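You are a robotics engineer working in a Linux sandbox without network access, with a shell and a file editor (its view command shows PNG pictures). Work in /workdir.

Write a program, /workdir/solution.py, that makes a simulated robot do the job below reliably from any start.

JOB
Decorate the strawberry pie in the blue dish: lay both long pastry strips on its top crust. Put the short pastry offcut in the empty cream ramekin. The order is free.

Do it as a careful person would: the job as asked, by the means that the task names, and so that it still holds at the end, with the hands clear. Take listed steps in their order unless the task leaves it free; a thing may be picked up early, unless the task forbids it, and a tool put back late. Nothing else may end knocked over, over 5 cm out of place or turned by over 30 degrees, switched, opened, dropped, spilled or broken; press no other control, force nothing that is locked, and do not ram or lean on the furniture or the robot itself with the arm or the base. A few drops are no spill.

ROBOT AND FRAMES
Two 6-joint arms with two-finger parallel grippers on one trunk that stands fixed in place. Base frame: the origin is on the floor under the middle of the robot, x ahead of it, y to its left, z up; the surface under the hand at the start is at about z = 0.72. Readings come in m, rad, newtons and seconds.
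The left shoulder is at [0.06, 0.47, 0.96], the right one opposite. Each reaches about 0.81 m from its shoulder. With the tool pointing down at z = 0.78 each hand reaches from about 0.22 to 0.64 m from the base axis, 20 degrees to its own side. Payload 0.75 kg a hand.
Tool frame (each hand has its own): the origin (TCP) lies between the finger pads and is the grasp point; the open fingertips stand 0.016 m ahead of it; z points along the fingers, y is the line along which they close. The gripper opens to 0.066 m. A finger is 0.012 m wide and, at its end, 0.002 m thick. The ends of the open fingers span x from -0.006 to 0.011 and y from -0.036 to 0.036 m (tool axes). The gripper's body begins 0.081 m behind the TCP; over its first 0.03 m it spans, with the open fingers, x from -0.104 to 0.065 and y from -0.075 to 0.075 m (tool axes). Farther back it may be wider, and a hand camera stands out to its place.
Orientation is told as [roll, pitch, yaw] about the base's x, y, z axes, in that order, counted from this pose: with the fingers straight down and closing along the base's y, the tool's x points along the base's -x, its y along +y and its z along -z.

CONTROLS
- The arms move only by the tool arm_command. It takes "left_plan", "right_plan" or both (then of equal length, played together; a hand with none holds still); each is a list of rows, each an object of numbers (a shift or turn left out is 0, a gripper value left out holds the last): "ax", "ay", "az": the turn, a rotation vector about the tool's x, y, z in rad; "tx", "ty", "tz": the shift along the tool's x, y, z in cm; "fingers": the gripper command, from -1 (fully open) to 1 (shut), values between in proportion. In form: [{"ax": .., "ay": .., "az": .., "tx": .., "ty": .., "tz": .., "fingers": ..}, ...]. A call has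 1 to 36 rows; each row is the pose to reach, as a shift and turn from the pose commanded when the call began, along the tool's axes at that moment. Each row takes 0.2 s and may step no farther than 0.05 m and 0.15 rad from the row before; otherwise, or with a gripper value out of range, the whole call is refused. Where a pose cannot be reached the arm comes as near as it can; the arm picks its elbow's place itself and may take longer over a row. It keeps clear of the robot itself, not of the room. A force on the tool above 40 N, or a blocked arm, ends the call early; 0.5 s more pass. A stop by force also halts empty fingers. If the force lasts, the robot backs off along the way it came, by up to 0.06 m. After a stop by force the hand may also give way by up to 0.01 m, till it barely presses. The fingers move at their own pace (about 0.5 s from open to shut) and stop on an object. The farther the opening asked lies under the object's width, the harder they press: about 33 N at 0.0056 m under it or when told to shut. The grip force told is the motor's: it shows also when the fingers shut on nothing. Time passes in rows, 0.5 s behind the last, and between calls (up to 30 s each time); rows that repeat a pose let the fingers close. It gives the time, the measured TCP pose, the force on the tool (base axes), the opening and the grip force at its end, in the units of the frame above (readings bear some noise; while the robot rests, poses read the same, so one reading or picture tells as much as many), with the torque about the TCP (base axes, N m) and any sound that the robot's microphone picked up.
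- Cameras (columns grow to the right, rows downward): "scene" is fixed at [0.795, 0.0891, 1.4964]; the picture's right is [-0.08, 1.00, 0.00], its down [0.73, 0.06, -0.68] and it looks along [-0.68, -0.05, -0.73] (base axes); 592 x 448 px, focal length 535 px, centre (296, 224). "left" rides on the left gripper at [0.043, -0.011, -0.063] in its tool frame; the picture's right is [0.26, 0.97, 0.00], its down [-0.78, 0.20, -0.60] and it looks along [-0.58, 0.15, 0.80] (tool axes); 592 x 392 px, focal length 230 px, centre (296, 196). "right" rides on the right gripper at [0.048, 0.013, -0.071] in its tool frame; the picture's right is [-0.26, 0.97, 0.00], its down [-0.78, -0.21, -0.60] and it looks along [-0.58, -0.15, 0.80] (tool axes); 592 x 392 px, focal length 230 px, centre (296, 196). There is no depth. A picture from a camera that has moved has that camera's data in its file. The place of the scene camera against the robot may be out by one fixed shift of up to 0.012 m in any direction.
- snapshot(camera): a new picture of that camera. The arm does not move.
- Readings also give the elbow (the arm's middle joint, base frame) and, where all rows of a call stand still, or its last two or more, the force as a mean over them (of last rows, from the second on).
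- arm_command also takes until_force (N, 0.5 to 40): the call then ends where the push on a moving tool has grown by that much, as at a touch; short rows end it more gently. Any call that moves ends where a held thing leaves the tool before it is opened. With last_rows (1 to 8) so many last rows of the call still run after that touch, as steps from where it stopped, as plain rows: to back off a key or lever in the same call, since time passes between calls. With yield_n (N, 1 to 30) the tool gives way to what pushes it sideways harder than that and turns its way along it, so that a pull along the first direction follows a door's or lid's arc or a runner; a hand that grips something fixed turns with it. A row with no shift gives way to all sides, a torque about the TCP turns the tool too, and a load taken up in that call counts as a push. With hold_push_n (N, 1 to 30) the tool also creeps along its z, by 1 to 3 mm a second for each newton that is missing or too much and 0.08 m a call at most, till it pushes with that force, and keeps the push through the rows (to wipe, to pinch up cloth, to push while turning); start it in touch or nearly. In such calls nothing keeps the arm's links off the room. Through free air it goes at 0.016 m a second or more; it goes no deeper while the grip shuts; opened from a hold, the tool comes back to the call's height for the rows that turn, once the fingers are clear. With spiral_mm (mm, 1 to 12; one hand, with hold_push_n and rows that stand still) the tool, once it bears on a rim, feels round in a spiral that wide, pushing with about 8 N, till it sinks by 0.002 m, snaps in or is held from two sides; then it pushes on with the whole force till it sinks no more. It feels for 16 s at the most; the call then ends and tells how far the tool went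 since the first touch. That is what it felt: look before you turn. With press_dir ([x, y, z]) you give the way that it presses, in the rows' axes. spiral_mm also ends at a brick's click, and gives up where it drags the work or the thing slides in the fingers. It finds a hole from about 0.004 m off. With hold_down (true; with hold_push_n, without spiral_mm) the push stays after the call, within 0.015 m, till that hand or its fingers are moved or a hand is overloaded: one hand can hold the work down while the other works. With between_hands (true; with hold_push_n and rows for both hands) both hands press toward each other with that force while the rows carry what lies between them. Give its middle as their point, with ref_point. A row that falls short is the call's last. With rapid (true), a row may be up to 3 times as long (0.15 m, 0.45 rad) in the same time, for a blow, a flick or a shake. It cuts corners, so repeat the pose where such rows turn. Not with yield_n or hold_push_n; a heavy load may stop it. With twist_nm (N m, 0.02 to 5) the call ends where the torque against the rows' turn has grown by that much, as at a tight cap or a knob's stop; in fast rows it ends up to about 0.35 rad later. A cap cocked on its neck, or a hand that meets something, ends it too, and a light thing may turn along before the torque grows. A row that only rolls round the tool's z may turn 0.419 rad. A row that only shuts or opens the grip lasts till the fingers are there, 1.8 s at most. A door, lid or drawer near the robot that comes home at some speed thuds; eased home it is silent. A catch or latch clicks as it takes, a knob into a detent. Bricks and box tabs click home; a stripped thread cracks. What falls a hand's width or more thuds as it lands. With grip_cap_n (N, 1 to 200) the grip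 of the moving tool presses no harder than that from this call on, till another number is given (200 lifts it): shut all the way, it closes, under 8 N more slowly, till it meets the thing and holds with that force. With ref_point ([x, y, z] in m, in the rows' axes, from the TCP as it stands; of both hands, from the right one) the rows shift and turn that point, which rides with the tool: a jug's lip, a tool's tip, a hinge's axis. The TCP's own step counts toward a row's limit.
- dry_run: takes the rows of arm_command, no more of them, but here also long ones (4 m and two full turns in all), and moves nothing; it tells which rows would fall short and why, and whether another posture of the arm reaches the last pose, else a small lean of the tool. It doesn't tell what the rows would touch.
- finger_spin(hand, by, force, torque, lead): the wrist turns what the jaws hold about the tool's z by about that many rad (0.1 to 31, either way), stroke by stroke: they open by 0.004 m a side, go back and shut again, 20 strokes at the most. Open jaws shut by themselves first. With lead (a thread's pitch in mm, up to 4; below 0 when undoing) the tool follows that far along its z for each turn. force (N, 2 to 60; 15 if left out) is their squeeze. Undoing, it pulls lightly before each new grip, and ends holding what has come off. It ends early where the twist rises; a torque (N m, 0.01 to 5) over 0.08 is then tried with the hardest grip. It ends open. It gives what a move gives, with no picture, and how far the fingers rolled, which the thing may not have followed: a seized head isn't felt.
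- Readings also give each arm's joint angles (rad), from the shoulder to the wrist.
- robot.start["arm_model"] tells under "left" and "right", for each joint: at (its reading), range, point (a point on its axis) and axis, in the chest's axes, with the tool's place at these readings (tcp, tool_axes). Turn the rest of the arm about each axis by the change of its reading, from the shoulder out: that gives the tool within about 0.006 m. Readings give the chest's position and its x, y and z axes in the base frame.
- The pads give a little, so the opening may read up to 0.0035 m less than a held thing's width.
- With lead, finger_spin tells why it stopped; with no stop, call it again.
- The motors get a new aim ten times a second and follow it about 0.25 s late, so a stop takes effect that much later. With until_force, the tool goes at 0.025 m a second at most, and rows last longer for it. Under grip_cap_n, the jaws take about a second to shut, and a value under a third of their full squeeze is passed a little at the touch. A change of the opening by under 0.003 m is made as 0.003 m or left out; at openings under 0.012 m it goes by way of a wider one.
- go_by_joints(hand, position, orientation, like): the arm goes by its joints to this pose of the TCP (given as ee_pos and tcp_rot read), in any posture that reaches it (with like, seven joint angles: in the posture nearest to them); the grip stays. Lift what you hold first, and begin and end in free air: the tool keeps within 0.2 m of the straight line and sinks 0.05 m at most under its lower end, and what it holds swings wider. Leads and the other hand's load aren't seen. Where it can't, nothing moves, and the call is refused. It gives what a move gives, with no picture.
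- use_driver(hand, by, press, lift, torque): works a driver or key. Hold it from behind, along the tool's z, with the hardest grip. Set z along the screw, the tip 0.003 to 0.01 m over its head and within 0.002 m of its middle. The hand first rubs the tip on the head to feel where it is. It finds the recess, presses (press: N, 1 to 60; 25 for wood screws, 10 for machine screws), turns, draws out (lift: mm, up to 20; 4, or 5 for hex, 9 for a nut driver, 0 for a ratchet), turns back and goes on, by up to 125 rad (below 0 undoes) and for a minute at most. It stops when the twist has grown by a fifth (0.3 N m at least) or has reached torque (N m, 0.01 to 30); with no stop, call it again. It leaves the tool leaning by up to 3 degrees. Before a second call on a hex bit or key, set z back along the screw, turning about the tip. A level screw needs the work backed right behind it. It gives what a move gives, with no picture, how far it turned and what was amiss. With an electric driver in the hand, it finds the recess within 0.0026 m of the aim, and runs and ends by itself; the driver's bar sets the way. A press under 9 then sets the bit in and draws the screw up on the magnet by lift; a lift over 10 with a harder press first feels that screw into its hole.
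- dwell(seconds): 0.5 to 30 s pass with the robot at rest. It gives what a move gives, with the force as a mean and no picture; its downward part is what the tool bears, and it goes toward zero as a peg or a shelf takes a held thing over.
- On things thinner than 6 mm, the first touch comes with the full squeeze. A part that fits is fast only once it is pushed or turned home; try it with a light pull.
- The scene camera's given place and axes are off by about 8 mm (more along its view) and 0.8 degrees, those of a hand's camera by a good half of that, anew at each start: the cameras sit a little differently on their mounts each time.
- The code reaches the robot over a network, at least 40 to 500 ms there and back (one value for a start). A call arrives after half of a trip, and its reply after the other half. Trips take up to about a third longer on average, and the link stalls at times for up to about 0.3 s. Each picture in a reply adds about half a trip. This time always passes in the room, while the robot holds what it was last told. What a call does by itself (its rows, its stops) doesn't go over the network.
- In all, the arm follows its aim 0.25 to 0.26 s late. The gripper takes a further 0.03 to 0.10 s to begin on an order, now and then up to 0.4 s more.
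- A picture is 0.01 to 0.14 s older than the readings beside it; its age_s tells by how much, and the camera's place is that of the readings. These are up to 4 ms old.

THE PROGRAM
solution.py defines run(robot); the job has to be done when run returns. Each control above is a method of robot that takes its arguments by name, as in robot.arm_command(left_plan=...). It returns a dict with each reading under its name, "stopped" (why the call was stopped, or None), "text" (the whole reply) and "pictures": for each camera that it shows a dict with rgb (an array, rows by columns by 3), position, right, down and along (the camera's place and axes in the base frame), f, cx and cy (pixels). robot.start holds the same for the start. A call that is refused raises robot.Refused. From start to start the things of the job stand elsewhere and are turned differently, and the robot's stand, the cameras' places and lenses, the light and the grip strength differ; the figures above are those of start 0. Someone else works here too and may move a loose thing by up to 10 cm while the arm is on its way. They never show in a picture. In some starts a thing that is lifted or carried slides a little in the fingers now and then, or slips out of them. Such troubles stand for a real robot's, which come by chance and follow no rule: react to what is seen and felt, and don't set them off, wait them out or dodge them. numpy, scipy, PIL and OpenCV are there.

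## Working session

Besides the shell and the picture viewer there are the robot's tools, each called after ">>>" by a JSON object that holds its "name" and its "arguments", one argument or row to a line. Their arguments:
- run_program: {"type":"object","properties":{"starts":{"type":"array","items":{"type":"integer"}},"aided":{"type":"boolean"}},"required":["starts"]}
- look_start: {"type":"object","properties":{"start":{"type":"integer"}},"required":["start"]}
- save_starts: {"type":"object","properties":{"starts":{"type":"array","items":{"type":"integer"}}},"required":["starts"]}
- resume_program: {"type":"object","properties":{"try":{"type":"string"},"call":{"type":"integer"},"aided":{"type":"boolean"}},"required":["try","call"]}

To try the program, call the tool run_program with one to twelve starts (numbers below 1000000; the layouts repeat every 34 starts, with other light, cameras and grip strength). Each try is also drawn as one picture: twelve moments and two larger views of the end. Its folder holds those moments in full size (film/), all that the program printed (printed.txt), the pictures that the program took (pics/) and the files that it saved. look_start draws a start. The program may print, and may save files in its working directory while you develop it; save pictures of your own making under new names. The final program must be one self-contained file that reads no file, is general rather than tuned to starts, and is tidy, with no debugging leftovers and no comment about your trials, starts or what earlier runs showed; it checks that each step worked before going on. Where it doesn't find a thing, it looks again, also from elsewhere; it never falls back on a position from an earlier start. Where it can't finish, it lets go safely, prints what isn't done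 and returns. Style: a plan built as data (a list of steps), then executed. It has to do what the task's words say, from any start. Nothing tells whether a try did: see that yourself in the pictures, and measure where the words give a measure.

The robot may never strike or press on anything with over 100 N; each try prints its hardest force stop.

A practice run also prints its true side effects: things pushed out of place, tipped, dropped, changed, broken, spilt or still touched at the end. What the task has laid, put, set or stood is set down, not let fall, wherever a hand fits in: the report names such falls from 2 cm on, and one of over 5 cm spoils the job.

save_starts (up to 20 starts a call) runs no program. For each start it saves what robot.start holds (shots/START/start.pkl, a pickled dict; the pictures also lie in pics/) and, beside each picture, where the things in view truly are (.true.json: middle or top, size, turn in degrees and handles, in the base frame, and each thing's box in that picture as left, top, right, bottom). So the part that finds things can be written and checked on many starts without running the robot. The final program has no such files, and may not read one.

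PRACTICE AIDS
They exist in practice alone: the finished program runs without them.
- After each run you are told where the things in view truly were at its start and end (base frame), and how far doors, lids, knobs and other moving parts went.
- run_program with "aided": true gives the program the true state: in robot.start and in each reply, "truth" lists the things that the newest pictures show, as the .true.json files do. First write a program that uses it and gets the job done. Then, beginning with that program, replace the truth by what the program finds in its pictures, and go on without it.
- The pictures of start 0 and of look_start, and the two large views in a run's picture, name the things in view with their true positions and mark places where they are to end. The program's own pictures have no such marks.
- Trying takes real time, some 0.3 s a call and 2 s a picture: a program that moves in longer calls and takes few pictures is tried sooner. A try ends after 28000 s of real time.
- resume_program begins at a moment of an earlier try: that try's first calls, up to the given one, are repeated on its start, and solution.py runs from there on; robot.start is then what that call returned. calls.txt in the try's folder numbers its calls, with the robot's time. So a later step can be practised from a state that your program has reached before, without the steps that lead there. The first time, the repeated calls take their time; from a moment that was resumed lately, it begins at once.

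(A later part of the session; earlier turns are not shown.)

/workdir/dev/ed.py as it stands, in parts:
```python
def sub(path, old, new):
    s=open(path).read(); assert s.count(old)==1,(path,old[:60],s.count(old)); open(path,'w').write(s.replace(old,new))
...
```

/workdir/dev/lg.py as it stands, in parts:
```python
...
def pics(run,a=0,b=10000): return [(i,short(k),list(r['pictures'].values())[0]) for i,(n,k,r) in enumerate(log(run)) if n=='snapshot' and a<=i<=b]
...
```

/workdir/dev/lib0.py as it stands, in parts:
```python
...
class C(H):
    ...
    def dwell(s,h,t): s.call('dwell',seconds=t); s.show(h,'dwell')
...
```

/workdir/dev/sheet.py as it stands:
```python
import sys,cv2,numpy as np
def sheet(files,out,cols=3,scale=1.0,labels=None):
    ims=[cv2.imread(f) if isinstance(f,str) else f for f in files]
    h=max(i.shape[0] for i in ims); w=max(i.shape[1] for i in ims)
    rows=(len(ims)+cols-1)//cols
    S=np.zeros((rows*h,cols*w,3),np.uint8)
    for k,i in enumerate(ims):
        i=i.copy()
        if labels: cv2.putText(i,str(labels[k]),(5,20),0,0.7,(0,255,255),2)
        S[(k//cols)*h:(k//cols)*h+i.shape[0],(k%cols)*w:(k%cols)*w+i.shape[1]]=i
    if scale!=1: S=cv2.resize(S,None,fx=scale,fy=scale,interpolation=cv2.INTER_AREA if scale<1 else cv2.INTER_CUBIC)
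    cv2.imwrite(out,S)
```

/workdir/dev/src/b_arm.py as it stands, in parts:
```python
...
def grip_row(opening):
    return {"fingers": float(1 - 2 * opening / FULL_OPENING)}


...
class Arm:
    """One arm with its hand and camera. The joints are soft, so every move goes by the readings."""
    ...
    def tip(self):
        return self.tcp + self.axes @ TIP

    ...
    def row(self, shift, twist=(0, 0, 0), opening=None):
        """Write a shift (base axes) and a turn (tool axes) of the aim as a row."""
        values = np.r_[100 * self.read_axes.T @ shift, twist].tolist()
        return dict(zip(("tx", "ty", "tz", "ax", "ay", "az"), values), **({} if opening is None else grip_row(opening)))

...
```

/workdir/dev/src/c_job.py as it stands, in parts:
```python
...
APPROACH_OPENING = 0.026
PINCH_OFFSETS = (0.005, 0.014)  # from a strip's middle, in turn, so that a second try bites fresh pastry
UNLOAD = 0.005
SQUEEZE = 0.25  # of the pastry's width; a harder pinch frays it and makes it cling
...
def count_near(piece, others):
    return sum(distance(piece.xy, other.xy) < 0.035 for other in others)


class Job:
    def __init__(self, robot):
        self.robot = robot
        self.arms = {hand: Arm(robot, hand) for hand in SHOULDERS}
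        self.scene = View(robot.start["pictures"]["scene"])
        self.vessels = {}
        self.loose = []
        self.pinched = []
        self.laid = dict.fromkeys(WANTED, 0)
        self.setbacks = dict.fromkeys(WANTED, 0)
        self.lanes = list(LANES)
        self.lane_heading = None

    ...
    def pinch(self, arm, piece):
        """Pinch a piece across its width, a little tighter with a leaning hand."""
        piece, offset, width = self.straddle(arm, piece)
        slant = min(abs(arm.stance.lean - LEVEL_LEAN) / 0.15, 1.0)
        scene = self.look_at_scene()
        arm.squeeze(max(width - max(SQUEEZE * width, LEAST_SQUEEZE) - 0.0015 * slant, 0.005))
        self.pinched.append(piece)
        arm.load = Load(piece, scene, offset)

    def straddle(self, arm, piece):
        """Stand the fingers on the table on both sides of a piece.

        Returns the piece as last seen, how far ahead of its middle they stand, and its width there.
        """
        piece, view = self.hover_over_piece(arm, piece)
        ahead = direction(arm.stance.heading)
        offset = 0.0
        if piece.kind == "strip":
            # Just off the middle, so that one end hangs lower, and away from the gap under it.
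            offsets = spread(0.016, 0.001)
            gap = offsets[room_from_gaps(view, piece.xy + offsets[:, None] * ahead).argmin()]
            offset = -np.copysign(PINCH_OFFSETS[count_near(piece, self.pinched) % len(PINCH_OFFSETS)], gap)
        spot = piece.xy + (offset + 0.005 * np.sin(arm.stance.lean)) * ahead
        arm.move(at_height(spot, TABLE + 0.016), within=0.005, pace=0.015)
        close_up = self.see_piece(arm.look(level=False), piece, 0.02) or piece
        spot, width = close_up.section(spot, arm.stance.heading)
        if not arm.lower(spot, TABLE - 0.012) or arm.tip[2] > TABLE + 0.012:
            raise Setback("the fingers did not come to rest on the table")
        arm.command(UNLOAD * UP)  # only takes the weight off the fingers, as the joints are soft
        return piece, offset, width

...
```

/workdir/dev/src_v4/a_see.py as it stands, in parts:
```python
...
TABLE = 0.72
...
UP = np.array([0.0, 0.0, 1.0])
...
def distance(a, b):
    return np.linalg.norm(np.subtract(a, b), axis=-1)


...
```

```bash
cd /workdir && cat dev/src/a_see.py
```

```text
"""Lay two pastry strips on the pie's top crust and put the offcut in the cream ramekin.

The scene camera gives a rough map, from which a plan (a list of steps) is built. Each step is
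steered and checked with the hand's own camera. After the plan, or after a step that failed, the
table is surveyed anew and whatever is still to do is planned again.

Units are metres and radians, in the base frame unless the tool's axes are named.
"""
from dataclasses import dataclass, replace

import cv2
import numpy as np
from scipy.ndimage import grey_closing, map_coordinates
from scipy.spatial.transform import Rotation

TABLE = 0.72
PASTRY_TOP = TABLE + 0.003
SLAT_PITCHES = (0.04, 0.065)
TRAVEL_HEIGHT = TABLE + 0.13  # lets a hanging strip clear the pie's rim
WORK_AREA = ((0.14, -0.75), (0.95, 0.75))

UP = np.array([0.0, 0.0, 1.0])
POINTING_DOWN = np.diag([-1.0, 1.0, -1.0])
FULL_OPENING = 0.066
# In the tool's axes: the point between the finger ends, and the edge of one finger end (with y
# counted outward from its pad).
TIP = np.array([0.003, 0.0, 0.016])
FINGER_EDGE = np.array([[0.0112, 0.0060, 0.0020], [0.0078, 0.0005, 0.0160],
                        [-0.0019, 0.0004, 0.0165], [-0.0096, 0.0026, 0.0005]])


@dataclass(frozen=True)
class Vessel:
    """A round thing that takes pastry; rim and floor are heights in the base frame."""
    name: str
    radius: float
    rim: float
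    floor: float
    foot_radius: float  # 0 where the side differs in colour from the top
    hover: float  # the height at which the fingers arrive over it
    release: float  # how wide they may open in it
    sway: float  # how far they may sway over it


PIE = Vessel("pie", 0.124, rim=TABLE + 0.054, floor=TABLE + 0.055, foot_radius=0.0,
             hover=TABLE + 0.105, release=0.05, sway=0.024)
RAMEKIN = Vessel("ramekin", 0.0445, rim=TABLE + 0.044, floor=TABLE + 0.006, foot_radius=0.04,
                 hover=TABLE + 0.085, release=0.032, sway=0.02)
BARE_TABLE = Vessel("table", 0.0, rim=TABLE, floor=TABLE, foot_radius=0.0,
                    hover=TABLE + 0.07, release=0.05, sway=0.024)


@dataclass
class Piece:
    """A piece of pastry that lies loose; it is clear where bare table was seen all round it."""
    xy: np.ndarray
    angle: float
    area: float
    clear: bool
    cells: np.ndarray
    kind: str = None

    @property
    def small(self):
        return self.area < 680e-6

    def section(self, spot, heading):
        """Return the middle and the width of the piece where fingers at a spot close on it."""
        across = direction(heading + np.pi / 2)
        apart = abs((self.cells - spot) @ direction(heading))
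        low, high = np.percentile((self.cells[apart < apart.min() + 0.005] - spot) @ across, [5, 95])
        return spot + across * (low + high) / 2, (high - low) / 0.9


# ------------------------------------------------------------------------------------- geometry

def unit(vectors):
    return vectors / np.linalg.norm(vectors, axis=-1, keepdims=True)


def direction(angle):
    return np.stack([np.cos(angle), np.sin(angle)], axis=-1)


def wrap(angle, period=2 * np.pi):
    return (angle + period / 2) % period - period / 2


def distance(a, b):
    return np.linalg.norm(np.subtract(a, b), axis=-1)


def turn(vector):
    return Rotation.from_rotvec(vector).as_matrix()


def turn_vector(matrix):
    return Rotation.from_matrix(matrix).as_rotvec()


def at_height(xy, z):
    return np.concatenate([xy, np.full(np.shape(xy)[:-1] + (1,), z)], axis=-1)


def grid(*ranges):
    return np.stack(np.meshgrid(*ranges, indexing="ij"), axis=-1)


def spread(half, step):
    return np.arange(-round(half / step), round(half / step) + 1) * step


def around(xy, half):
    return np.asarray(xy) - half, np.asarray(xy) + half


def cells_of(area, step):
    (x0, y0), (x1, y1) = area
    return grid(np.arange(x0, x1, step), np.arange(y0, y1, step))


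def disc(diameter, step):
    size = int(diameter / step) | 1
    return cv2.getStructuringElement(cv2.MORPH_ELLIPSE, (size, size))


def grow(mask, by, step):
    return cv2.dilate(mask.astype(np.uint8), disc(2 * by, step)) > 0


# --------------------------------------------------------------------------------------- seeing

class View:
    """A picture with its camera's pose, split into lightness, yellowness and redness."""

    def __init__(self, picture):
        self.rgb = np.asarray(picture["rgb"], np.uint8)
        self.position = np.array(picture["position"], float)
        self.axes = np.column_stack([picture[name] for name in ("right", "down", "along")])
        self.focal = picture["f"]
        self.centre = np.array([picture["cx"], picture["cy"]]) - 0.5
        smooth = cv2.GaussianBlur(self.rgb.astype(np.float32), (0, 0), 0.7)
        red, green, blue = cv2.split(np.log(smooth + 10))
        self.light = smooth.mean(axis=2) / max(np.percentile(smooth.mean(axis=2), 95), 1.0)
        self.glare = np.interp(smooth.mean(axis=2), (200, 235), (0.0, 1.0))
        self.yellow = green - blue
        self.red = red - green - np.percentile((red - green)[self.light > 0.4], 15)  # less the colour cast

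    def swing(self, rotation, pivot):
        self.position = pivot + rotation @ (self.position - pivot)
        self.axes = rotation @ self.axes

    def pixels(self, points):
        local = (points - self.position) @ self.axes
        return self.centre + self.focal * local[..., :2] / np.maximum(local[..., 2:], 1e-4)

    def rays(self, pixels):
        return unit(at_height((pixels - self.centre) / self.focal, 1.0) @ self.axes.T)

    def sample(self, image, points, outside=0.0):
        return read_pixels(image, self.pixels(points), outside)


def read_pixels(image, pixels, outside=0.0):
    return map_coordinates(image, [pixels[..., 1], pixels[..., 0]], order=1, cval=outside)


def fit_camera_mount(view, tcp, axes, opening):
    """Find how far a hand camera sits from its told place, from where it sees the finger ends.

    Returns the shift in the tool's axes and how clearly the fingers stood out (0 to 1).
    """
    shares = np.linspace(0.1, 0.9, 9)[:, None]
    points, normals = [], []
    for side in (-1, 1):
        edge = tcp + ((FINGER_EDGE + [0, opening / 2, 0]) * [1, side, 1]) @ axes.T
        for start, end in zip(edge, edge[1:]):
            along = unit(view.pixels(end) - view.pixels(start))
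            points.extend(start + shares * (end - start))
            normals.extend([side * np.array([-along[1], along[0]])] * len(shares))
    points, normals = np.array(points), np.array(normals)
    shade = np.log(view.light + 0.05)
    best = np.zeros(3)
    for half, step, band in ((0.012, 0.001, 2.5), (0.0015, 0.00025, 1.2)):
        across = spread(half, step)
        shifts = best + grid(across, across, 2 * across).reshape(-1, 3) @ view.axes.T
        pixels = view.pixels(points - shifts[:, None])
        contrast = read_pixels(shade, pixels + band * normals) - read_pixels(shade, pixels - band * normals)
        scores = np.tanh(contrast).mean(axis=1)
        best = shifts[scores.argmax()]
    return axes.T @ best, scores.max()


def fit_table_tilt(view):
    """Return the turn that makes the table level in this view, or None if too little of it shows.

    The gaps between the slats are parallel, which gives the slope along them, and evenly
    spaced, which gives the slope across them.
    """
    lines = cv2.createLineSegmentDetector().detect(cv2.cvtColor(view.rgb, cv2.COLOR_RGB2GRAY))[0]
    if lines is None:
        return None
    ends = lines.reshape(-1, 2, 2)
    rays = view.rays(ends)
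    lengths, middles = distance(ends[:, 0], ends[:, 1]), unit(rays.sum(axis=1))
    height = view.position[2] - TABLE
    near = (lengths > 18) & (-middles[:, 2] > height / np.hypot(height, 0.38))
    if near.sum() < 12:
        return None
    lengths, middles, normals = lengths[near], middles[near], unit(np.cross(rays[near, 0], rays[near, 1]))

    def agreement(ways):
        miss = (ways @ normals.T) / np.sqrt(1.001 - (ways @ middles.T) ** 2)
        return np.exp(-(miss / 0.012) ** 2)

    bearing, slope = grid(np.arange(0, np.pi, 0.009), spread(0.2, 0.009)).reshape(-1, 2).T
    ways = unit(np.column_stack([direction(bearing), slope]))
    along = ways[(agreement(ways) @ lengths).argmax()]
    for _ in range(4):
        along = np.linalg.eigh((normals.T * agreement(along) * lengths ** 2) @ normals)[1][:, 0]
    gaps = agreement(along) > 0.2
    if gaps.sum() < 12 or lengths[gaps].sum() < 1500:
        return None

    across = unit(np.cross(UP, along))
    up = np.cross(along, across)
    angles = np.arctan2(middles[gaps] @ across, -middles[gaps] @ up)
    dark_side = np.sign(np.cross(normals[gaps], middles[gaps]) @ along)
    weights = np.sqrt(lengths[gaps]) / np.sqrt(lengths[gaps]).sum()
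    slope, pitch = grid(spread(0.2, 0.002), np.geomspace(*SLAT_PITCHES, 150)).reshape(-1, 2).T
    phases = np.exp(2j * np.pi * height * np.tan(angles - slope[:, None]) / pitch[:, None])
    evenness = sum(np.abs(phases @ (weights * (dark_side == side))) for side in (-1, 1))
    if evenness.max() < 0.85:
        return None
    slope = slope[evenness.argmax()]
    return turn(np.cross(up * np.cos(slope) - across * np.sin(slope), UP))


def room_from_gaps(view, places):
    """Tell how far each of some neighbouring places lies from the middle of a gap between slats."""
    middle, steps = places.mean(axis=0), spread(0.1, 0.001)
    ways = direction(np.radians(np.arange(0, 180, 1.5)))
    frames = np.stack([ways, ways[:, ::-1] * [-1, 1]], axis=1)
    points = middle + grid(steps, spread(0.08, 0.008)) @ frames[:, None]
    shade = np.log(view.sample(view.light, at_height(points, TABLE)) + 0.05)
    depths = np.minimum(grey_closing(shade, (1, 13, 1)) - shade, 0.7).mean(axis=2)
    best = depths.var(axis=1).argmax()
    pitches = np.linspace(*SLAT_PITCHES, 100)
    waves = np.exp(2j * np.pi * steps / pitches[:, None]) @ np.maximum(depths[best] - np.median(depths[best]), 0) ** 2
    pitch, wave = pitches[abs(waves).argmax()], waves[abs(waves).argmax()]
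    return abs(wrap((places - middle) @ ways[best] - np.angle(wave) / (2 * np.pi) * pitch, pitch))


def find_pieces(view, area, step):
    """Find the loose pastry in an area: small patches, yellower than the plain top around them."""
    cells = cells_of(area, step)
    points = at_height(cells, PASTRY_TOP)
    light, yellow, red = (view.sample(image, points) for image in (view.light, view.yellow, view.red))
    bleach = 1 / (1 + 0.8 * view.sample(view.glare, points))
    seen = light > 0.16
    if not seen.any():
        return []
    usual = np.median(yellow[seen])
    coded = np.clip(np.where(seen, yellow - usual, 0) * 400 + 128, 0, 255).astype(np.uint8)
    ground = usual + (cv2.medianBlur(coded, int(0.05 / step) | 1).astype(float) - 128) / 400
    excess = (yellow - ground) / bleach
    pastry = (seen & (excess > 0.09) & (red < 0.35)).astype(np.uint8)
    cores = cv2.morphologyEx(pastry, cv2.MORPH_OPEN, disc(0.0065, step))
    count, labels = cv2.connectedComponents(pastry & cv2.dilate(cores, disc(0.018, step)))
    candidates = []
    for label in range(1, count):
        patch = (labels == label) & (cores > 0)
        size = patch.sum() * step ** 2
        if 190e-6 < size < 1700e-6 and np.median(excess[patch]) > 0.115:
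            offsets = cells[patch] - cells[patch].mean(axis=0)
            axis = np.linalg.eigh(offsets.T @ offsets)[1][:, 1]
            length, width = np.ptp(offsets @ axis) + step, np.ptp(offsets @ [-axis[1], axis[0]]) + step
            if 0.016 < length < 0.11 and width < 0.05 and 0.0065 < size / length < 0.026:
                candidates.append((patch, np.arctan2(axis[1], axis[0]), size))
    taken = grow(np.isin(labels, [labels[patch][0] for patch, _, _ in candidates]) & (cores > 0), 0.004, step)
    pieces = []
    for patch, angle, size in candidates:
        ring = grow(patch, 0.014, step) & ~taken
        plain = ring & seen & (yellow < np.median((yellow - 0.08 * bleach)[patch])) & (red < np.median(red[patch]) + 0.1)
        if plain.sum() > max(0.8 * (ring & seen).sum(), 0.3 * ring.sum()):
            on_table = 0.9 < np.median(light[ring]) / np.median(light[patch]) < 1.3
            clear = on_table and plain.sum() > 0.92 * ring.sum()
            pieces.append(Piece(cells[patch].mean(axis=0), angle, size, clear, cells[patch]))
    return pieces


def find_bare_table(view, near, step):
    """Return the places around a piece of pastry that have 6 cm of bare table on every side."""
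    cells = cells_of(around(near, 0.4), step)
    points = at_height(cells, TABLE)
    light, yellow, red = (view.sample(image, points) for image in (view.light, view.yellow, view.red))
    sample = (abs(distance(cells, near) - 0.04) < 0.015) & (light > 0.16)
    bare = (light > 0.45 * np.median(light[sample])) & (yellow < np.median(yellow[sample]) + 0.06) \
        & (red < np.median(red[sample]) + 0.06)
    bare = cv2.morphologyEx(bare.astype(np.uint8), cv2.MORPH_CLOSE, disc(0.016, step))
    return cells[cv2.erode(bare, disc(0.12, step), borderValue=0) > 0]


def pastry_at_fingers(view, tcp, axes):
    """Mark the square millimetres right beside the finger ends that have the colour of pastry."""
    points = tcp + grid(np.linspace(0.007, 0.018, 12), spread(0.018, 0.001), [0.017]).reshape(-1, 3) @ axes.T
    table = np.median(view.yellow[view.light > 0.7])
    return (view.sample(view.yellow, points) > table + 0.1) & (view.sample(view.light, points) > 0.12)


def floor_points(vessel, xy, radius):
    """Return one point for each square millimetre of a vessel's floor around a place."""
    cells = cells_of(around(xy, radius), 0.001)
    return at_height(cells[distance(cells, xy) < radius], vessel.floor)


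def shows_in_ramekin(view, xy):
    """Tell if a patch of the ramekin's floor is more orange than the rest, as pastry is."""
    orange = view.sample(view.yellow + view.red, floor_points(RAMEKIN, xy, 0.028))
    return (orange > np.median(orange) + 0.08).sum() > 60


def shows_on_pie(before, after, xy):
    """Tell if the crust has changed around a place; a strip differs from it only by its shading."""
    points = floor_points(PIE, xy, 0.05)
    change = np.log((after.sample(after.light, points) + 0.05) / (before.sample(before.light, points) + 0.05))
    return (abs(change - np.median(change)) > 0.07).sum() > 80


def outline_scores(view, vessel, centres, band):
    """Tell for each centre how well a yellowish outline of the vessel's shape stands there."""
    normals = direction(np.linspace(0, 2 * np.pi, 48, endpoint=False))
    edge = centres[:, None] + vessel.radius * normals
    if vessel.foot_radius:
        eye, scale = view.position[:2], (view.position[2] - vessel.rim) / (view.position[2] - TABLE)
        foot = eye + (centres[:, None] + vessel.foot_radius * normals - eye) * scale
        edge = np.where(((foot - edge) * normals).sum(axis=-1, keepdims=True) > 0, foot, edge)
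    lit = np.where((view.light > 0.2) & (view.red < 0.35), view.yellow, np.nan)
    surroundings = lit if vessel.foot_radius else view.yellow
    inside, middle, outside = (view.sample(image, at_height(edge + offset * normals, vessel.rim), np.nan)
                               for image, offset in ((lit, -band), (lit, -0.5 * vessel.radius), (surroundings, band)))
    contrast = np.tanh((np.fmin(inside, middle + 0.03) - outside) / 0.12)
    seen = ~np.isnan(inside + outside)
    return np.where(seen, contrast, 0).sum(axis=1) / np.maximum(seen.sum(axis=1), 0.35 * len(normals)) \
        * (0.7 + 0.3 * seen.mean(axis=1))


def find_vessel(view, vessel, area, least_score=0.45):
    """Return the middle of the pie or the ramekin within an area, or None."""
    band = 0.003 + 0.05 * vessel.radius
    centres = cells_of(area, 0.006).reshape(-1, 2)
    best = centres[outline_scores(view, vessel, centres, band + 0.002).argmax()]
    centres = cells_of(around(best, 0.008), 0.001).reshape(-1, 2)
    scores = outline_scores(view, vessel, centres, band)
    top = scores > scores.max() - 0.03
    return centres[top].mean(axis=0) if scores.max() > least_score else None
```

```bash
cd /workdir && cat dev/src/probe.py dev/src/w16.py dev/src/m.py dev/bench.sh dev/build.sh dev/ed.py dev/lg.py dev/ends.py dev/xh.py; cat dev/src/z_dev.py; cat dev/src/bench.py
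```

```text
# ---- development probes
def _state(arm, kind=None):
    r = arm.robot.snapshot(camera=arm.hand)
    T = [t for t in r.get("truth", []) if t["name"] in ("pastry strip", "pastry offcut")]
    if not T: return "?"
    t = min(T, key=lambda t: distance(t["centre"], arm.tip)); c = np.array(t["corners"])
    d = distance(t["centre"][:2], arm.tip[:2])
    if d > 0.07: return "gone"
    held = t["top_z"] > arm.tip[2] - 0.012
    return ("H" if held else "f") + f"{distance(c[:, None], c).max()*1000:.0f}" + ("" if held or t["centre"][2] < 0.76 else f"^{t['top_z']*1000-775:.0f}")
def _wrap(cls, name, after=None, before=None):
    f = getattr(cls, name)
    def g(*a, **k):
        if before: before(*a)
        r = f(*a, **k)
        if after: after(r, *a)
        return r
    g.__name__ = name; setattr(cls, name, g)
_say = lambda *a: print(*a, end=" ")
_AIDED = lambda arm: "truth" in arm.robot.start
def _before(job, arm, p):
    if "vary" in globals(): vary(job, arm, p)
_wrap(Job, "straddle", lambda r, job, arm, p: _say(f"{p.kind[0]}{p.xy[0]*100:.0f}{arm.hand[0].upper()}" + (f" l{np.degrees(arm.stance.lean):.0f}" if abs(arm.stance.lean - 0.03) > 0.03 else "") + (f" @{r[1]*1000:.0f}" if r[1] else "") + f" {r[2]*1000:.1f}"), _before)
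_t = [0]
_wrap(Arm, "squeeze", lambda r, arm, w: _say(f">{w*1000:.1f} {arm.reading['time']-_t[0]:.1f}s"), lambda arm, w: _t.__setitem__(0, arm.reading["time"]))
_wrap(Arm, "has_pastry", lambda r, arm: _say("y" if r else "n"))
_n = [None]
def _sd(job, arm, xy, v): _n[0] = None; _say(">" + v.name[0], _state(arm) if _AIDED(arm) else "")
_wrap(Job, "set_down", before=_sd)
_wrap(Job, "lay_in_goal", lambda r, job, arm, p: print("ok"))
def _pre(arm, *r):
    if _AIDED(arm) and _n[0] is None: _n[0] = _state(arm); _say(_n[0])
def _post(_, arm, *r):
    if _AIDED(arm) and _n[0][0] == "H": _n[0] = _state(arm); _say("~" + _n[0])
_wrap(Arm, "sway", _post, _pre)


def run(robot):
    job = Job(robot); job.take_in(job.scene, WORK_AREA, 0.45); job.name_pieces([]); arm = job.arms["left"]; job.clear_way_for("left")
    G = lambda w, **k: dict(grip_row(w / 1000), **k)
    def go(rows, **k):
        t = arm.reading["time"]; arm.reading = robot.arm_command(left_plan=rows, **k); return arm.reading["time"] - t
    rng = np.random.default_rng(int(abs(robot.start["left_wrist_force"][0]) * 1e5) + SEED); out = []
    piece = min([p for p in job.loose if p.kind == "strip"], key=lambda p: p.xy[0])
    piece, view = job.hover_over_piece(arm, piece); ahead = direction(arm.stance.heading); across = direction(arm.stance.heading + np.pi / 2)
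    offsets = spread(0.016, 0.001); side = -np.sign(offsets[room_from_gaps(view, piece.xy + offsets[:, None] * ahead).argmin()]) or 1
    styles = list(rng.permutation(list(STYLES))) + list(rng.permutation(list(STYLES))) + list(rng.permutation(list(STYLES)))
    def width(view, at):
        cells = at + grid(spread(0.003, 0.001), spread(0.012, 0.0002)) @ np.array([ahead, across])
        y = view.sample(view.yellow, at_height(cells, PASTRY_TOP)); lit = view.sample(view.light, at_height(cells, PASTRY_TOP)) > 0.16
        return ((y > (np.median(y[:, 50:70]) + np.median(view.yellow[view.light > 0.7])) / 2) & lit).sum(axis=1) * 0.2
    for d in (0.005, 0.028, -0.028, 0.0165, -0.016):
        key = styles.pop(); R = dict(key=key, name="A", d=d, pics=[])
        try:
            spot = piece.xy + side * d * ahead
            arm.move(at_height(spot, TABLE + 0.016), within=0.005, pace=0.015)
            close_up = job.see_piece(arm.look(level=False), piece, 0.02) or piece
            spot, W = close_up.section(spot, arm.stance.heading); R["W"] = W = W * 1000
            arm.lower(spot, TABLE - 0.012); arm.command(UNLOAD * UP)
        except Setback as e:
            print(e); break
        v = arm.look(level=False); R["w0"] = width(v, arm.tip[:2]); R["pics"].append(v.rgb)
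        pre, close = STYLES[key]; env = dict(G=G, go=go, W=W, w=W - 3.3); eval(pre, env)
        lat = min(go([{}]), go([{}])) - 0.7
        R["t"] = eval(close, env) - lat; R["ws"] = [arm.opening * 1000]
        for _ in range(3): go([{}]); R["ws"].append(arm.opening * 1000)
        R["pics"].append(arm.look(level=False).rgb)
        go([G(26)], grip_cap_n=200)
        v = arm.look(level=False); R["w1"] = width(v, arm.tip[:2]); R["pics"].append(v.rgb)
        R["pics"] = [np.array(p[40:260, 186:426]) for p in R["pics"]]; out.append(R)
        arm.command(0.022 * UP)
    _pickle.dump(out, open("out.pkl", "wb"))
SEED = 0
STYLES = {"base": ("0", "go([G(w)])"),
          "back": ("go([G(w+36)])", "go([G(w-4, tz=-0.11), G(w, tz=0.0)])"),
          "move": ("0", "go([G(w, tz=-0.11), dict(tz=0.0)])"),
          "cap8": ("0", "go([G(w)], grip_cap_n=8)")}
#!/bin/bash
cd /workdir/dev/src; cat a_see.py b_arm.py c_job.py $(for f in "$@"; do echo $f.py; done) z_dev.py > /workdir/solution.py; python3 -m py_compile /workdir/solution.py; rm -rf /workdir/__pycache__; date
#!/bin/bash
cd /workdir/dev/src
cat a_see.py b_arm.py c_job.py > ../core.py
if [ "$1" = final ]; then cp ../core.py /workdir/solution.py; else cat ../core.py z_dev.py > /workdir/solution.py; fi
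python3 -m py_compile /workdir/solution.py && wc -l /workdir/solution.py; rm -rf /workdir/__pycache__
def sub(path, old, new):
    s=open(path).read(); assert s.count(old)==1,(path,old[:60],s.count(old)); open(path,'w').write(s.replace(old,new))
def between(path, a, b, new):
    s=open(path).read(); i=s.index(a); j=s.index(b,i) if b else len(s); open(path,'w').write(s[:i]+new+s[j:])
A,B,C='/workdir/dev/src/a_see.py','/workdir/dev/src/b_arm.py','/workdir/dev/src/c_job.py'
import sys,pickle,cv2,numpy as np
sys.path.insert(0,'/workdir/dev')
from sheet import sheet
np.set_printoptions(precision=4,suppress=True,linewidth=190)
def log(run): return pickle.load(open(f'/workdir/runs/{run}/log.pkl','rb'))
def short(k): return '/'.join(k['tag'].split('/')[-2:])
def pics(run,a=0,b=10000): return [(i,short(k),list(r['pictures'].values())[0]) for i,(n,k,r) in enumerate(log(run)) if n=='snapshot' and a<=i<=b]
if __name__=='__main__':
    run,mode=sys.argv[1:3]; a,b=(int(sys.argv[3]),int(sys.argv[4])) if len(sys.argv)>3 else (0,10000)
    if mode in('pics','crop'):
        P=pics(run,a,b); f=(lambda im:im) if mode=='pics' else (lambda im:im[0:260,166:426])
        sheet([f(p['rgb'])[...,::-1] for i,t,p in P],'/workdir/dev/view/a.png',4 if mode=='pics' else 7,0.7 if mode=='pics' else 1,[f'{i} {t.split("/")[-1]}' for i,t,p in P])
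    else:
        for i,(n,k,r) in enumerate(log(run)):
            if not(a<=i<=b) or i==0: continue
            if n=='snapshot':
                if mode in('truth','all'):
                    for t in r.get('truth',[]):
                        if 'corners' in t and 'pastry' in t['name']:
                            c=np.array(t['corners']); print(i,short(k),t['name'][7:],t['centre'],'top',t['top_z'],'sides',np.round(np.linalg.norm(c-np.roll(c,1,0),axis=1)*1000)[:2])
                elif mode=='calls': print(i,'snap')
            elif mode in('calls','all'):
                h='left' if 'left_plan' in k else 'right'; row=k[h+'_plan'][-1]
                print(i,short(k),h[0],len(k[h+'_plan']),np.round([row.get(a,0)*10 for a in ('tx','ty','tz')],1),'t',r['time'],r[h+'_ee_pos'],'F',r[h+'_wrist_force'],r[h+'_gripper_width'],r['stopped'] or '')
import sys,glob,os
sys.path.insert(0,'/workdir/dev')
from lg import *
ims,labs=[],[]
for d in sorted(glob.glob(f'/workdir/runs/{sys.argv[1]}_start*'),key=lambda d:int(d.split('start')[1])):
    if len(sys.argv)>2 and d.split('start')[1] not in sys.argv[2:]: continue
    f=sorted(glob.glob(d+'/pics/*scene.png'))[-1]; im=cv2.imread(f)
    ims.append(im[190:448,40:592]); labs.append(d.split('start')[1])
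sheet(ims,'/workdir/dev/view/a.png',3,1,labs)
import sys,glob,os,numpy as np
sys.path.insert(0,'/workdir/dev')
from lg import log
for d in sorted(glob.glob(f'/workdir/runs/{sys.argv[1]}_start*')):
    L=log(os.path.basename(d)); out=[]
    for i,(n,k,r) in enumerate(L):
        if n=='arm_command' and 'squeeze' in k['tag']:
            h='left' if 'left_plan' in k else 'right'; row=k[h+'_plan'][0]
            if 'fingers' in row:
                w=(1-row['fingers'])*33; j=i+1; ws=[r[h+'_gripper_width']*1000-w]
                while L[j][0]=='arm_command' and 'squeeze' in L[j][1]['tag']: ws.append(L[j][2][h+'_gripper_width']*1000-w); j+=1
                lat=L[i+1][2]['time']-r['time']-0.7
                out.append(f"{w:.1f}:{r['time']-next(x[2]['time'] for x in L[i-1::-1] if 'time' in x[2])-lat:.1f}s "+','.join('%+.1f'%x for x in ws))
    print(d[23:],' | '.join(out))


# ---- development recorder
import pickle as _pickle, time as _time, traceback as _tb
np.set_printoptions(precision=4, suppress=True)
class _Rec:
    def __init__(s, r): s.r = r; s.start = r.start; s.Refused = r.Refused; s.log = [("start", None, r.start)]
    def __getattr__(s, n):
        def f(**k):
            r = getattr(s.r, n)(**k)
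            tag = "/".join(fr.name for fr in _tb.extract_stack()[:-1] if fr.name not in ("<module>", "run", "execute", "f", "command", "look"))
            s.log.append((n, dict(k, tag=tag), r))
            if r.get("stopped") and "left the tool" not in r["stopped"]: print("  STOP", len(s.log) - 1, tag.split("/")[-3:], r["stopped"])
            return r
        return f
_run = run
def run(robot):
    rec = _Rec(robot); t = _time.time()
    try: _run(rec)
    finally:
        print("calls", len(rec.log), "real", round(_time.time() - t)); _pickle.dump(rec.log, open("log.pkl", "wb"))


class Variant:
    """Draws the parameters of one trial and prints the true state at its stages."""
    on_table = False; quiet = ("wide", "open"); slow = 0
    def __init__(s): s.rng = None; s.out = []
    def close(s, arm, width):
        target = s.share * width + 0.0002
        if s.slow == 1:
            arm.reading = arm.robot.arm_command(**{arm.hand + "_plan": [dict(fingers=float(1 - 2 * target / FULL_OPENING))] * 5}, grip_cap_n=7)
        elif s.slow == 2:
            arm.reading = arm.robot.arm_command(**{arm.hand + "_plan": [dict(fingers=float(1 - 2 * (target + k * 0.0035) / FULL_OPENING)) for k in (3, 3, 2, 2, 1, 1, 0, 0)]})
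        else: arm.set_opening(target)
    def table_trial(s, arm, spot, table):
        ahead = direction(arm.stance.heading); side = 0.1 * direction(arm.stance.heading + np.pi / 2) * np.sign(direction(arm.stance.heading + np.pi / 2)[0] * -1)
        arm.command(np.r_[side, 0.035], pace=0.02, rest=2); arm.command(np.r_[-side, 0], pace=0.02, rest=2); s.note(arm, "hang")
        for back, height in s.path: arm.command(at_height(spot - np.sign(arm.load.offset) * back * ahead, table + height) - arm.tip, pace=0.008)
        arm.lower(spot, table + s.drop); s.note(arm, "down")
        arm.set_opening(arm.opening + 0.0045 if s.release == 0 else 0.022); s.note(arm, "open")
        arm.move(at_height(arm.tip[:2], table + 0.035), pace=0.01); s.note(arm, "up")
        arm.set_opening(FULL_OPENING); arm.command(rest=8); s.note(arm, "end"); arm.load = None
    def note(s, arm, tag, spot=None, table=None, width=None):
        r = arm.robot.snapshot(camera=arm.hand); across = direction(arm.stance.heading + np.pi / 2)
        T = [t for t in r.get("truth", []) if t["name"] == "pastry " + s.kind]
        txt = tag
        if spot is not None:
            if tag == "at": s.out = ["%s %s %s l%.0f W%.1f" % (s.piece, arm.hand[0], s.name, np.degrees(arm.stance.lean), width * 1000)]
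            txt += " y%.1f" % ((arm.tip[:2] - spot) @ across * 1000) + (" w%.1f" % (arm.opening * 1000)) * (tag == "shut")
        elif T:
            t = min(T, key=lambda t: distance(t["centre"], arm.tip)); c = np.array(t["corners"]); floor = 720 if s.on_table or s.kind == "offcut" else 775
            if tag == "down": s.y0 = np.array(t["centre"][:2]); txt += "%.0f" % (arm.tip[2] * 1000 - floor)
            txt += " z%.0f t%.0f L%.0f" % (t["centre"][2] * 1000 - floor, t["top_z"] * 1000 - floor, distance(c, np.roll(c, 1, 0)).max() * 1000)
            if tag in ("open", "end"): txt += " d%.0f" % ((t["centre"][:2] - s.y0) @ across * 1000)
        if tag not in s.quiet: s.out.append(txt)
        if tag == "end": print("##", " | ".join(s.out))
    def offset(s, kind, gap):
        s.kind = kind; return draw(s, kind, gap)
    def pinch(s, kind, width): return s.share * width if s.share > 0.1 else s.share


V = Variant(); _whole = run
def run(robot):
    V.rng = np.random.default_rng(int(abs(robot.start["left_ee_pos"][0]) * 1e4) + SEED)
    job = Job(robot); job.take_in(job.scene); job.loose = [p for p in job.loose if p.kind in KINDS]
    for piece in sorted(job.loose, key=lambda p: p.area):
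        V.piece = "o" if piece.kind == "offcut" else "B" if np.hypot(*piece.xy) == max(np.hypot(*p.xy) for p in job.loose if p.kind == "strip") else "A"
        try:
            for step in job.route(piece)[:1 if V.on_table else 9]: job.execute(step)
        except Setback as e:
            print("##", " | ".join(V.out), "SETBACK", e)
            for arm in job.arms.values(): arm.rise(TRAVEL_HEIGHT)
```

```bash
cd /workdir && cp -r dev/src dev/src_v5 && cat > /tmp/e.py <<'E'
import sys; sys.path.insert(0,'/workdir/dev')
from ed import *
sub(C,"PINCH_OFFSETS = (0.005, 0.014)  # from a strip's middle, in turn, so that a second try bites fresh pastry\n","PINCH_OFFSET = 0.005  # from a strip's middle\n")
sub(C,"PINCH_OFFSETS[count_near(piece, self.pinched) % len(PINCH_OFFSETS)]","PINCH_OFFSET")
sub(C,"        self.pinched.append(piece)\n","")
sub(C,"        self.pinched = []\n","")
sub(A,"release=0.032, sway=0.02)","release=0.028, sway=0.018)")
E
python3 /tmp/e.py && dev/build.sh final; for s in 3 0 9 2; do echo == $s; python3 dev/lg.py 049_start$s calls | grep -n -E "sway|set_opening|has_pastry|is_empty" | cut -c1-150 | awk -F: '{print $2}' | awk '{print $1,$2}' | tr '\n' ';' ; echo; done
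```

```text
984 /workdir/solution.py
== 3
35 set_opening/play;39 sway/play;40 sway/play;41 sway/play;88 set_opening/play;92 sway/play;95 sway/play;97 sway/play;102 has_pastry/play;
== 0
33 set_opening/play;34 set_opening/play;38 sway/play;39 sway/play;40 sway/play;93 set_opening/play;97 sway/play;100 sway/play;102 sway/play;138 has_pastry/play;171 set_opening/play;175 sway/play;177 sway/play;178 sway/play;214 has_pastry/play;246 has_pastry/play;278 has_pastry/play;309 has_pastry/play;343 set_opening/play;347 sway/play;348 sway/play;349 sway/play;
== 9
37 set_opening/play;41 sway/play;42 sway/play;43 sway/play;91 set_opening/play;95 sway/play;98 sway/play;100 sway/play;105 has_pastry/play;133 has_pastry/play;168 set_opening/play;172 sway/play;174 sway/play;175 sway/play;
== 2
36 set_opening/play;40 sway/play;44 sway/play;47 sway/play;93 set_opening/play;97 sway/play;99 sway/play;100 sway/play;138 set_opening/play;142 sway/play;144 sway/play;145 sway/play;
```

>>> {"name": "run_program", "arguments": {
  "starts": [5]
}}

```text
start 5: the program ran to its end; ended at 301 s after 211 calls; force stops 0; side effects: none; picture: runs/051_start5/film.png
truly, at the start (base frame, m): pastry offcut middle [0.379, -0.02, 0.722]; ramekin middle [0.329, -0.122, 0.743], turned -89.0 degrees; pastry strip middle [0.349, 0.078, 0.722]; strawberry pie middle [0.372, 0.387, 0.753]; pastry strip middle [0.449, 0.085, 0.722]; pie dish middle [0.372, 0.384, 0.751], turned 0.0 degrees; baking sheet middle [0.39, 0.38, 0.729], turned 0.0 degrees
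truly, at the end (base frame, m): pastry offcut middle [0.384, -0.114, 0.733]; ramekin middle [0.389, -0.118, 0.743], turned -91.0 degrees; pastry strip middle [0.326, 0.36, 0.78]; strawberry pie middle [0.372, 0.387, 0.753]; pastry strip middle [0.381, 0.378, 0.78]; pie dish middle [0.372, 0.384, 0.751], turned 0.0 degrees; baking sheet middle [0.39, 0.38, 0.729], turned 0.0 degrees
Setback: the strip did not come up.
Setback: the strip did not come up.
```

```bash
cd /workdir && cat dev/src/x3.py dev/src/x3a.py dev/src/x4.py; python3 dev/lg.py 049_start3 all 84 108 | cut -c1-170; head -3 runs/049_start3/calls.txt; sed -n 96,99p runs/049_start3/calls.txt | cut -c1-200
```

```text
# ---- bench: quick transfer
def _st(arm, kind, r=None):
    T = [t for t in (r or arm.robot.snapshot(camera=arm.hand))["truth"] if t["name"] == "pastry " + kind]
    if not T: return dict(held=False, L=0, top=0, c=np.zeros(3))
    t = min(T, key=lambda t: distance(t["centre"], arm.tip)); c = np.array(t["corners"])
    return dict(held=bool(t["top_z"] > arm.tip[2] - 0.012 and distance(t["centre"], arm.tip) < 0.06), L=distance(c[:, None], c).max() * 1000, top=t["top_z"], c=np.array(t["centre"]))
def along(points, pace):
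    P = np.asarray(points); s = np.r_[0, np.cumsum(distance(P[1:], P[:-1]))]
    return np.stack([np.interp(np.linspace(0, s[-1], int(np.ceil(s[-1] / pace)) + 1)[1:], s, c) for c in P.T], axis=1)
def trial(job, arm, piece, R):
    global PINCH_OFFSET, UNLOAD
    PINCH_OFFSET, UNLOAD = R["off"] / 1000, R["un"] / 1000
    piece, offset, width = job.straddle(arm, piece)
    R.update(W=width * 1000, lean=round(np.degrees(arm.stance.lean)), res="miss")
    xy, stance = job.place_in(arm, PIE); ahead = direction(stance.heading); spot = xy + offset * ahead
    w = width - R["sq"] / 1000
    start = arm.tip; here = start[:2]; top = TABLE + 0.125
    end = spot - np.sign(offset) * 0.02 * ahead; way = unit(end - here)
    P = [at_height(here, start[2] + h) for h in R["lift"]]
    P += list(along([P[-1], at_height(here + 0.02 * way, top - 0.015), at_height(here + 0.06 * way, top), at_height(end - 0.02 * way, top), at_height(end, PIE.floor + 0.045)], 0.046))
    P = np.array(P); s = np.clip(distance(P[:, :2], here) / distance(end, here), 0, 1)
    twist = arm.error @ turn_vector(arm.axes.T @ tool_axes(stance.heading, stance.lean))
    twist *= min(1, 0.13 / max(np.diff(s).max() * np.linalg.norm(twist), 1e-6))
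    t0 = arm.reading["time"]; arm.play([grip_row(w)]); R["tc"] = arm.reading["time"] - t0; R["ws"] = [arm.opening * 1000 - w * 1000]
    for _ in range(R["wait"]): arm.play([{}]); R["ws"].append(arm.opening * 1000 - w * 1000)
    R["stop"] = 0; k0 = 0; s0 = 0
    while True:
        arm.play([arm.row(p - start, (k - s0) * twist) for p, k in zip(P[k0:], s[k0:])])
        if not arm.reading["stopped"]: break
        R["stop"] += 1; start = arm.tip; k0 = min(distance(P, start).argmin(), len(P) - 1); s0 = s[k0]
        if distance(P[k0], start) > 0.049: break
    arm.stance = stance
    R["w1"] = R["w2"] = arm.opening * 1000; R["s1"] = s = _st(arm, piece.kind); R["err"] = (arm.tip - P[-1]) * 1000
    if not s["held"]:
        T = [t for t in arm.robot.snapshot(camera="scene")["truth"] if t["name"] == "pastry strip"]
        R["where"] = [(np.round(distance(t["centre"][:2], here) * 1000), np.round(distance(np.array(t["corners"])[:, None], t["corners"]).max() * 1000)) for t in T]
        return
    R["res"] = "slip"; arm.load = Load(piece, offset)
    R["hook"] = []; sway = Arm.sway
    def probe(a, reach):
        if not R["hook"]: R["hook"].append(_st(a, piece.kind))
        if R["hook"][-1]["held"]: sway(a, reach); R["hook"].append(_st(a, piece.kind))
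    Arm.sway = probe
    try: job.set_down(arm, xy, PIE)
    finally: Arm.sway = sway
    R["up"] = (R["hook"][-1]["top"] - PIE.floor) * 1000; R["res"] = "stuck" if R["hook"][-1]["held"] else "ok" if R["up"] > 0 else "drop"
    job.lanes.pop(0)
def run(robot):
    job = Job(robot); job.take_in(job.scene, WORK_AREA, 0.45); job.name_pieces(); out = []
    rng = np.random.default_rng(int(abs(robot.start["left_ee_pos"][0]) * 1e4 + abs(robot.start["left_wrist_force"][0]) * 1e5) + SEED)
    strips = sorted([p for p in job.loose if p.kind == "strip"], key=lambda p: p.xy[0])
    for name, piece in zip("AB", strips):
        hand = job.route(piece)[0].hand; arm = job.arms[hand]
        R = dict(draw(lambda *a: a[rng.integers(len(a))], name), name=name); out.append(R)
        try:
            job.clear_way_for(hand); trial(job, arm, piece, R)
            arm.rise(CARRY_HEIGHT)
        except Setback as e: print("##", name, "SETBACK", e); R["res"] = "setback"
        if R["res"] == "stuck": break
    _pickle.dump(out, open("out.pkl", "wb"))
SEED = 1
def draw(c, name):
    return dict(off=5, un=5, sq=c(3.5, 4.5) if name == "B" else c(3, 4), wait=2, lift=(0.015, 0.04, 0.075))


def run(robot):
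    arm = Arm.__new__(Arm); arm.robot, arm.hand, arm.reading, arm.error = robot, "left", robot.start, np.eye(3)
    def st():
        r = robot.snapshot(camera="left"); T = [t for t in r["truth"] if t["name"] == "pastry strip"]
        t = min(T, key=lambda t: distance(t["centre"], arm.tip)); c = np.array(t["corners"])
        print(f"z{(arm.tip[2]-z0)*1000:.0f} top{(t['top_z']-TABLE)*1000:.1f} L{distance(c[:, None], c).max()*1000:.0f}", end=" | ")
    z0 = arm.tip[2]
    G = lambda w: grip_row(w / 1000)
    R = lambda z, w=None, a=0, s=0: arm.row(z / 1000 * UP + arm.read_axes @ [a / 1000, s / 1000, 0], opening=w and w / 1000)
    for rows in eval(VARIANT):
        arm.play(rows); st()
84 set_down/play l 5 [-15.5  -0.7  24.5] t 117.9 [0.4079, 0.3275, 0.8081] F [-11.3, 5.6, 4.2] 0.0119 
85 lower/play l 1 [ 0.5 -1.   6.4] t 118.9 [0.4092, 0.3261, 0.8036] F [-6.9, 3.7, 5.5] 0.0119 
86 lower/play l 1 [ 1.6 -1.6  3.7] t 119.9 [0.4099, 0.326, 0.8002] F [-1.1, 1.1, 6.3] 0.0119 
87 lower/play l 1 [ 1.8 -2.   1.9] t 120.8 [0.4089, 0.3259, 0.7984] F [2.2, 1.1, 5.0] 0.0119 
88 set_opening/play l 2 [0 0 0] t 122.2 [0.4075, 0.3264, 0.7968] F [4.6, -1.8, 4.5] 0.05 
89 move/play l 3 [ -0.6   0.3 -29.3] t 123.6 [0.399, 0.3287, 0.8127] F [-3.0, -0.2, -9.4] 0.05 
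90 move/play l 2 [ -4.4   6.6 -13.4] t 124.8 [0.4066, 0.3267, 0.8254] F [-2.1, -0.4, -9.2] 0.05 
91 _pre/_state offcut [0.291, -0.151, 0.73] top 0.734 sides [15. 31.]
91 _pre/_state strip [0.349, 0.028, 0.722] top 0.724 sides [12. 71.]
91 _pre/_state strip [0.392, 0.343, 0.785] top 0.81 sides [39. 65.]
92 sway/play l 33 [ -0.6   0.  -15. ] t 132.6 [0.4094, 0.3243, 0.8542] F [-13.5, 4.1, 0.1] 0.05 
93 _post/_state offcut [0.291, -0.151, 0.73] top 0.734 sides [15. 31.]
93 _post/_state strip [0.349, 0.028, 0.722] top 0.724 sides [12. 71.]
93 _post/_state strip [0.397, 0.346, 0.783] top 0.837 sides [61. 15.]
94 move/play l 2 [ 4.3 -1.8 12.8] t 134.3 [0.4087, 0.3273, 0.8424] F [-8.2, 3.1, 1.8] 0.05 
95 sway/play l 33 [ -1.    0.1 -20. ] t 141.7 [0.4066, 0.328, 0.8604] F [-14.4, 3.4, 0.6] 0.05 
96 _post/_state offcut [0.291, -0.151, 0.73] top 0.734 sides [15. 31.]
96 _post/_state strip [0.349, 0.028, 0.722] top 0.724 sides [12. 71.]
96 _post/_state strip [0.396, 0.353, 0.783] top 0.844 sides [72. 60.]
97 sway/play l 33 [ -1.1   0.1 -25. ] t 149.5 [0.4071, 0.3279, 0.8838] F [-13.0, 4.6, -1.8] 0.05 
98 _post/_state offcut [0.291, -0.151, 0.73] top 0.734 sides [15. 31.]
98 _post/_state strip [0.349, 0.028, 0.722] top 0.724 sides [12. 71.]
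98 _post/_state strip [0.396, 0.353, 0.784] top 0.867 sides [93. 56.]
99 move/play l 11 [-293.3  -62.    30.5] t 153.0 [0.4524, 0.0331, 0.8652] F [-21.4, 23.5, -2.2] 0.0202 
100 move/play l 2 [-1.3 -3.1 59.2] t 154.2 [0.452, 0.0286, 0.8112] F [5.8, -5.0, 5.1] 0.0202 
101 g/has_pastry offcut [0.291, -0.151, 0.73] top 0.734 sides [15. 31.]
101 g/has_pastry strip [0.349, 0.028, 0.722] top 0.724 sides [12. 71.]
101 g/has_pastry strip [0.397, 0.328, 0.781] top 0.794 sides [  0. 337.]
102 has_pastry/play l 2 [ -0.2 -30.   -0.5] t 155.8 [0.419, 0.0384, 0.7859] F [19.5, -22.9, -5.4] 0.0202 
103 g/has_pastry offcut [0.291, -0.151, 0.73] top 0.734 sides [15. 31.]
103 g/has_pastry strip [0.349, 0.028, 0.722] top 0.724 sides [12. 71.]
103 g/has_pastry strip [0.397, 0.327, 0.78] top 0.787 sides [  0. 321.]
104 lay_in_goal/look_at_scene offcut [0.291, -0.151, 0.73] top 0.734 sides [15. 31.]
104 lay_in_goal/look_at_scene strip [0.349, 0.028, 0.722] top 0.724 sides [12. 71.]
104 lay_in_goal/look_at_scene strip [0.397, 0.327, 0.78] top 0.787 sides [  0. 321.]
105 move/play l 3 [  1.8  -1.9 -80.2] t 158.1 [0.4164, 0.0396, 0.8633] F [5.3, -6.5, -6.3] 0.0202 
106 move/play l 3 [-17.  -61.7  -2.5] t 159.5 [0.3555, 0.0332, 0.8701] F [14.8, -20.5, -0.6] 0.0259 
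107 move/play l 1 [ 0.4 -3.1 24. ] t 160.5 [0.3553, 0.0303, 0.8633] F [6.6, -8.3, 3.6] 0.0259 
108 move/play l 1 [ 3.3 -2.5 17. ] t 161.5 [0.354, 0.0308, 0.8511] F [2.0, -2.1, 4.3] 0.0259 
1 1.3 s arm_command
2 1.6 s snapshot
3 4.8 s arm_command
96 142.0 s snapshot
97 149.5 s arm_command
98 149.8 s snapshot
99 153.0 s arm_command
```

```bash
cd /workdir && cat > dev/src/y1.py <<'E'


def run(robot):
    def st(r):
        T = [t for t in r["truth"] if t["name"] == "pastry " + KIND]
        t = min(T, key=lambda t: distance(t["centre"], arm.tip)); c = np.array(t["corners"])
        held = t["top_z"] > arm.tip[2] - 0.012
        print(f"{'H' if held else 'f'} z{(arm.tip[2]-TABLE)*1000:.0f} top{(t['top_z']-TABLE)*1000:.0f} L{distance(c[:, None], c).max()*1000:.0f}", end=" | ")
        return held
    arm = Arm.__new__(Arm); arm.robot, arm.hand, arm.reading, arm.error = robot, HAND, robot.start, np.eye(3)
    if HAND + "_ee_pos" not in robot.start: arm.reading = robot.dwell(seconds=0.5)
    G = lambda w: grip_row(w / 1000)
    def R(x=0, y=0, z=0, w=None, t=(0, 0, 0)):
        return arm.row(z / 1000 * UP + arm.read_axes @ [x / 1000, y / 1000, 0], t, opening=w and w / 1000)
    st(robot.snapshot(camera=HAND))
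    for name in ORDER:
        rows, k = eval(VARIANTS[name], dict(G=G, R=R, np=np))
        arm.reading = robot.arm_command(**{HAND + "_plan": rows}, **k); print(name, arm.reading["stopped"] or "", end=" ")
        if not st(robot.snapshot(camera=HAND)): break
VARIANTS = {
 "y": "[R(y=s*24) for s in (1,1,-1,-1)*8+(0,)], {}",
 "x": "[R(x=s*24) for s in (1,1,-1,-1)*8+(0,)], {}",
 "z": "[R(z=s*24) for s in (1,1,-1,-1)*8+(0,)], {}",
 "ry": "[R(y=s*50) for s in (1,1,-1,-1)*8+(0,)], dict(rapid=True)",
 "rx": "[R(x=s*50) for s in (1,1,-1,-1)*8+(0,)], dict(rapid=True)",
 "rz": "[R(z=s*50+20) for s in (1,1,-1,-1)*8]+[R()], dict(rapid=True)",
 "grip": "[dict(G(w), tz=0.01*(i%2)) for i, w in enumerate((66,66,20,20)*8+(50,50))], {}",
 "roll": "[R(t=(0,0,s*0.2)) for s in (1,1,-1,-1)*8+(0,)], {}",
 "flick": "[R(t=(s*0.2,0,0)) for s in (1,1,-1,-1)*8+(0,)], dict(rapid=True)",
 "nod": "[R(t=(0,s*0.2,0)) for s in (1,1,-1,-1)*8+(0,)], dict(rapid=True)",
 "wait": "[{}]*36, {}",
}
E
cat > dev/src/m.py <<'E'
HAND, KIND = "left", "strip"
ORDER = ["wait", "x", "z", "grip", "roll", "y", "nod", "flick", "rx", "rz", "ry"]
E
dev/bench.sh y1 m
```

```text
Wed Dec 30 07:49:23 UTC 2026
```

>>> {"name": "resume_program", "arguments": {
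  "try": "049_start3",
  "call": 97,
  "aided": true
}}

```text
start 3: the program ran to its end; ended at 242 s after 23 calls; force stops 0; side effects: strip is still touched; picture: runs/052_start3/film.png
truly, at the start (base frame, m): pastry offcut middle [0.379, -0.07, 0.722]; ramekin middle [0.28, -0.134, 0.743], turned 69.0 degrees; pastry strip middle [0.349, 0.028, 0.722]; strawberry pie middle [0.372, 0.337, 0.753]; pastry strip middle [0.449, 0.035, 0.722]; pie dish middle [0.372, 0.334, 0.751], turned 0.0 degrees; baking sheet middle [0.39, 0.33, 0.729], turned 0.0 degrees
truly, at the end (base frame, m): pastry offcut middle [0.291, -0.151, 0.73]; ramekin middle [0.28, -0.134, 0.743], turned 69.0 degrees; pastry strip middle [0.349, 0.028, 0.722]; strawberry pie middle [0.372, 0.337, 0.753]; pastry strip middle [0.427, 0.335, 0.782]; pie dish middle [0.372, 0.334, 0.751], turned 0.0 degrees; baking sheet middle [0.39, 0.33, 0.729], turned 0.0 degrees
H z148 top147 L104 | wait  H z148 top148 L105 | x  H z141 top141 L99 | z  H z138 top139 L95 | grip  H z142 top142 L99 | roll  H z143 top143 L100 | y  H z149 top148 L106 | nod  H z148 top147 L102 | flick  H z148 top147 L103 | rx  H z139 top139 L94 | rz  H z135 top135 L102 | ry  H z148 top147 L109 | calls 24 real 369
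```

```bash
cd /workdir && python3 - <<'E'
import sys; sys.path.insert(0,'dev')
from lg import *
P=pics('052_start3')
ims=[cv2.resize(p['rgb'][40:300,166:426][...,::-1],None,fx=2,fy=2,interpolation=cv2.INTER_CUBIC) for i,t,p in (P[0],P[4],P[-1])]
Q=pics('049_start3',90,104)
ims+=[cv2.resize(p['rgb'][40:300,166:426][...,::-1],None,fx=2,fy=2,interpolation=cv2.INTER_CUBIC) for i,t,p in (Q[0],Q[4],Q[5])]
sheet(ims,'dev/view/a.png',3,1,list('abcdef'))
E
```

```text
(no output)
```

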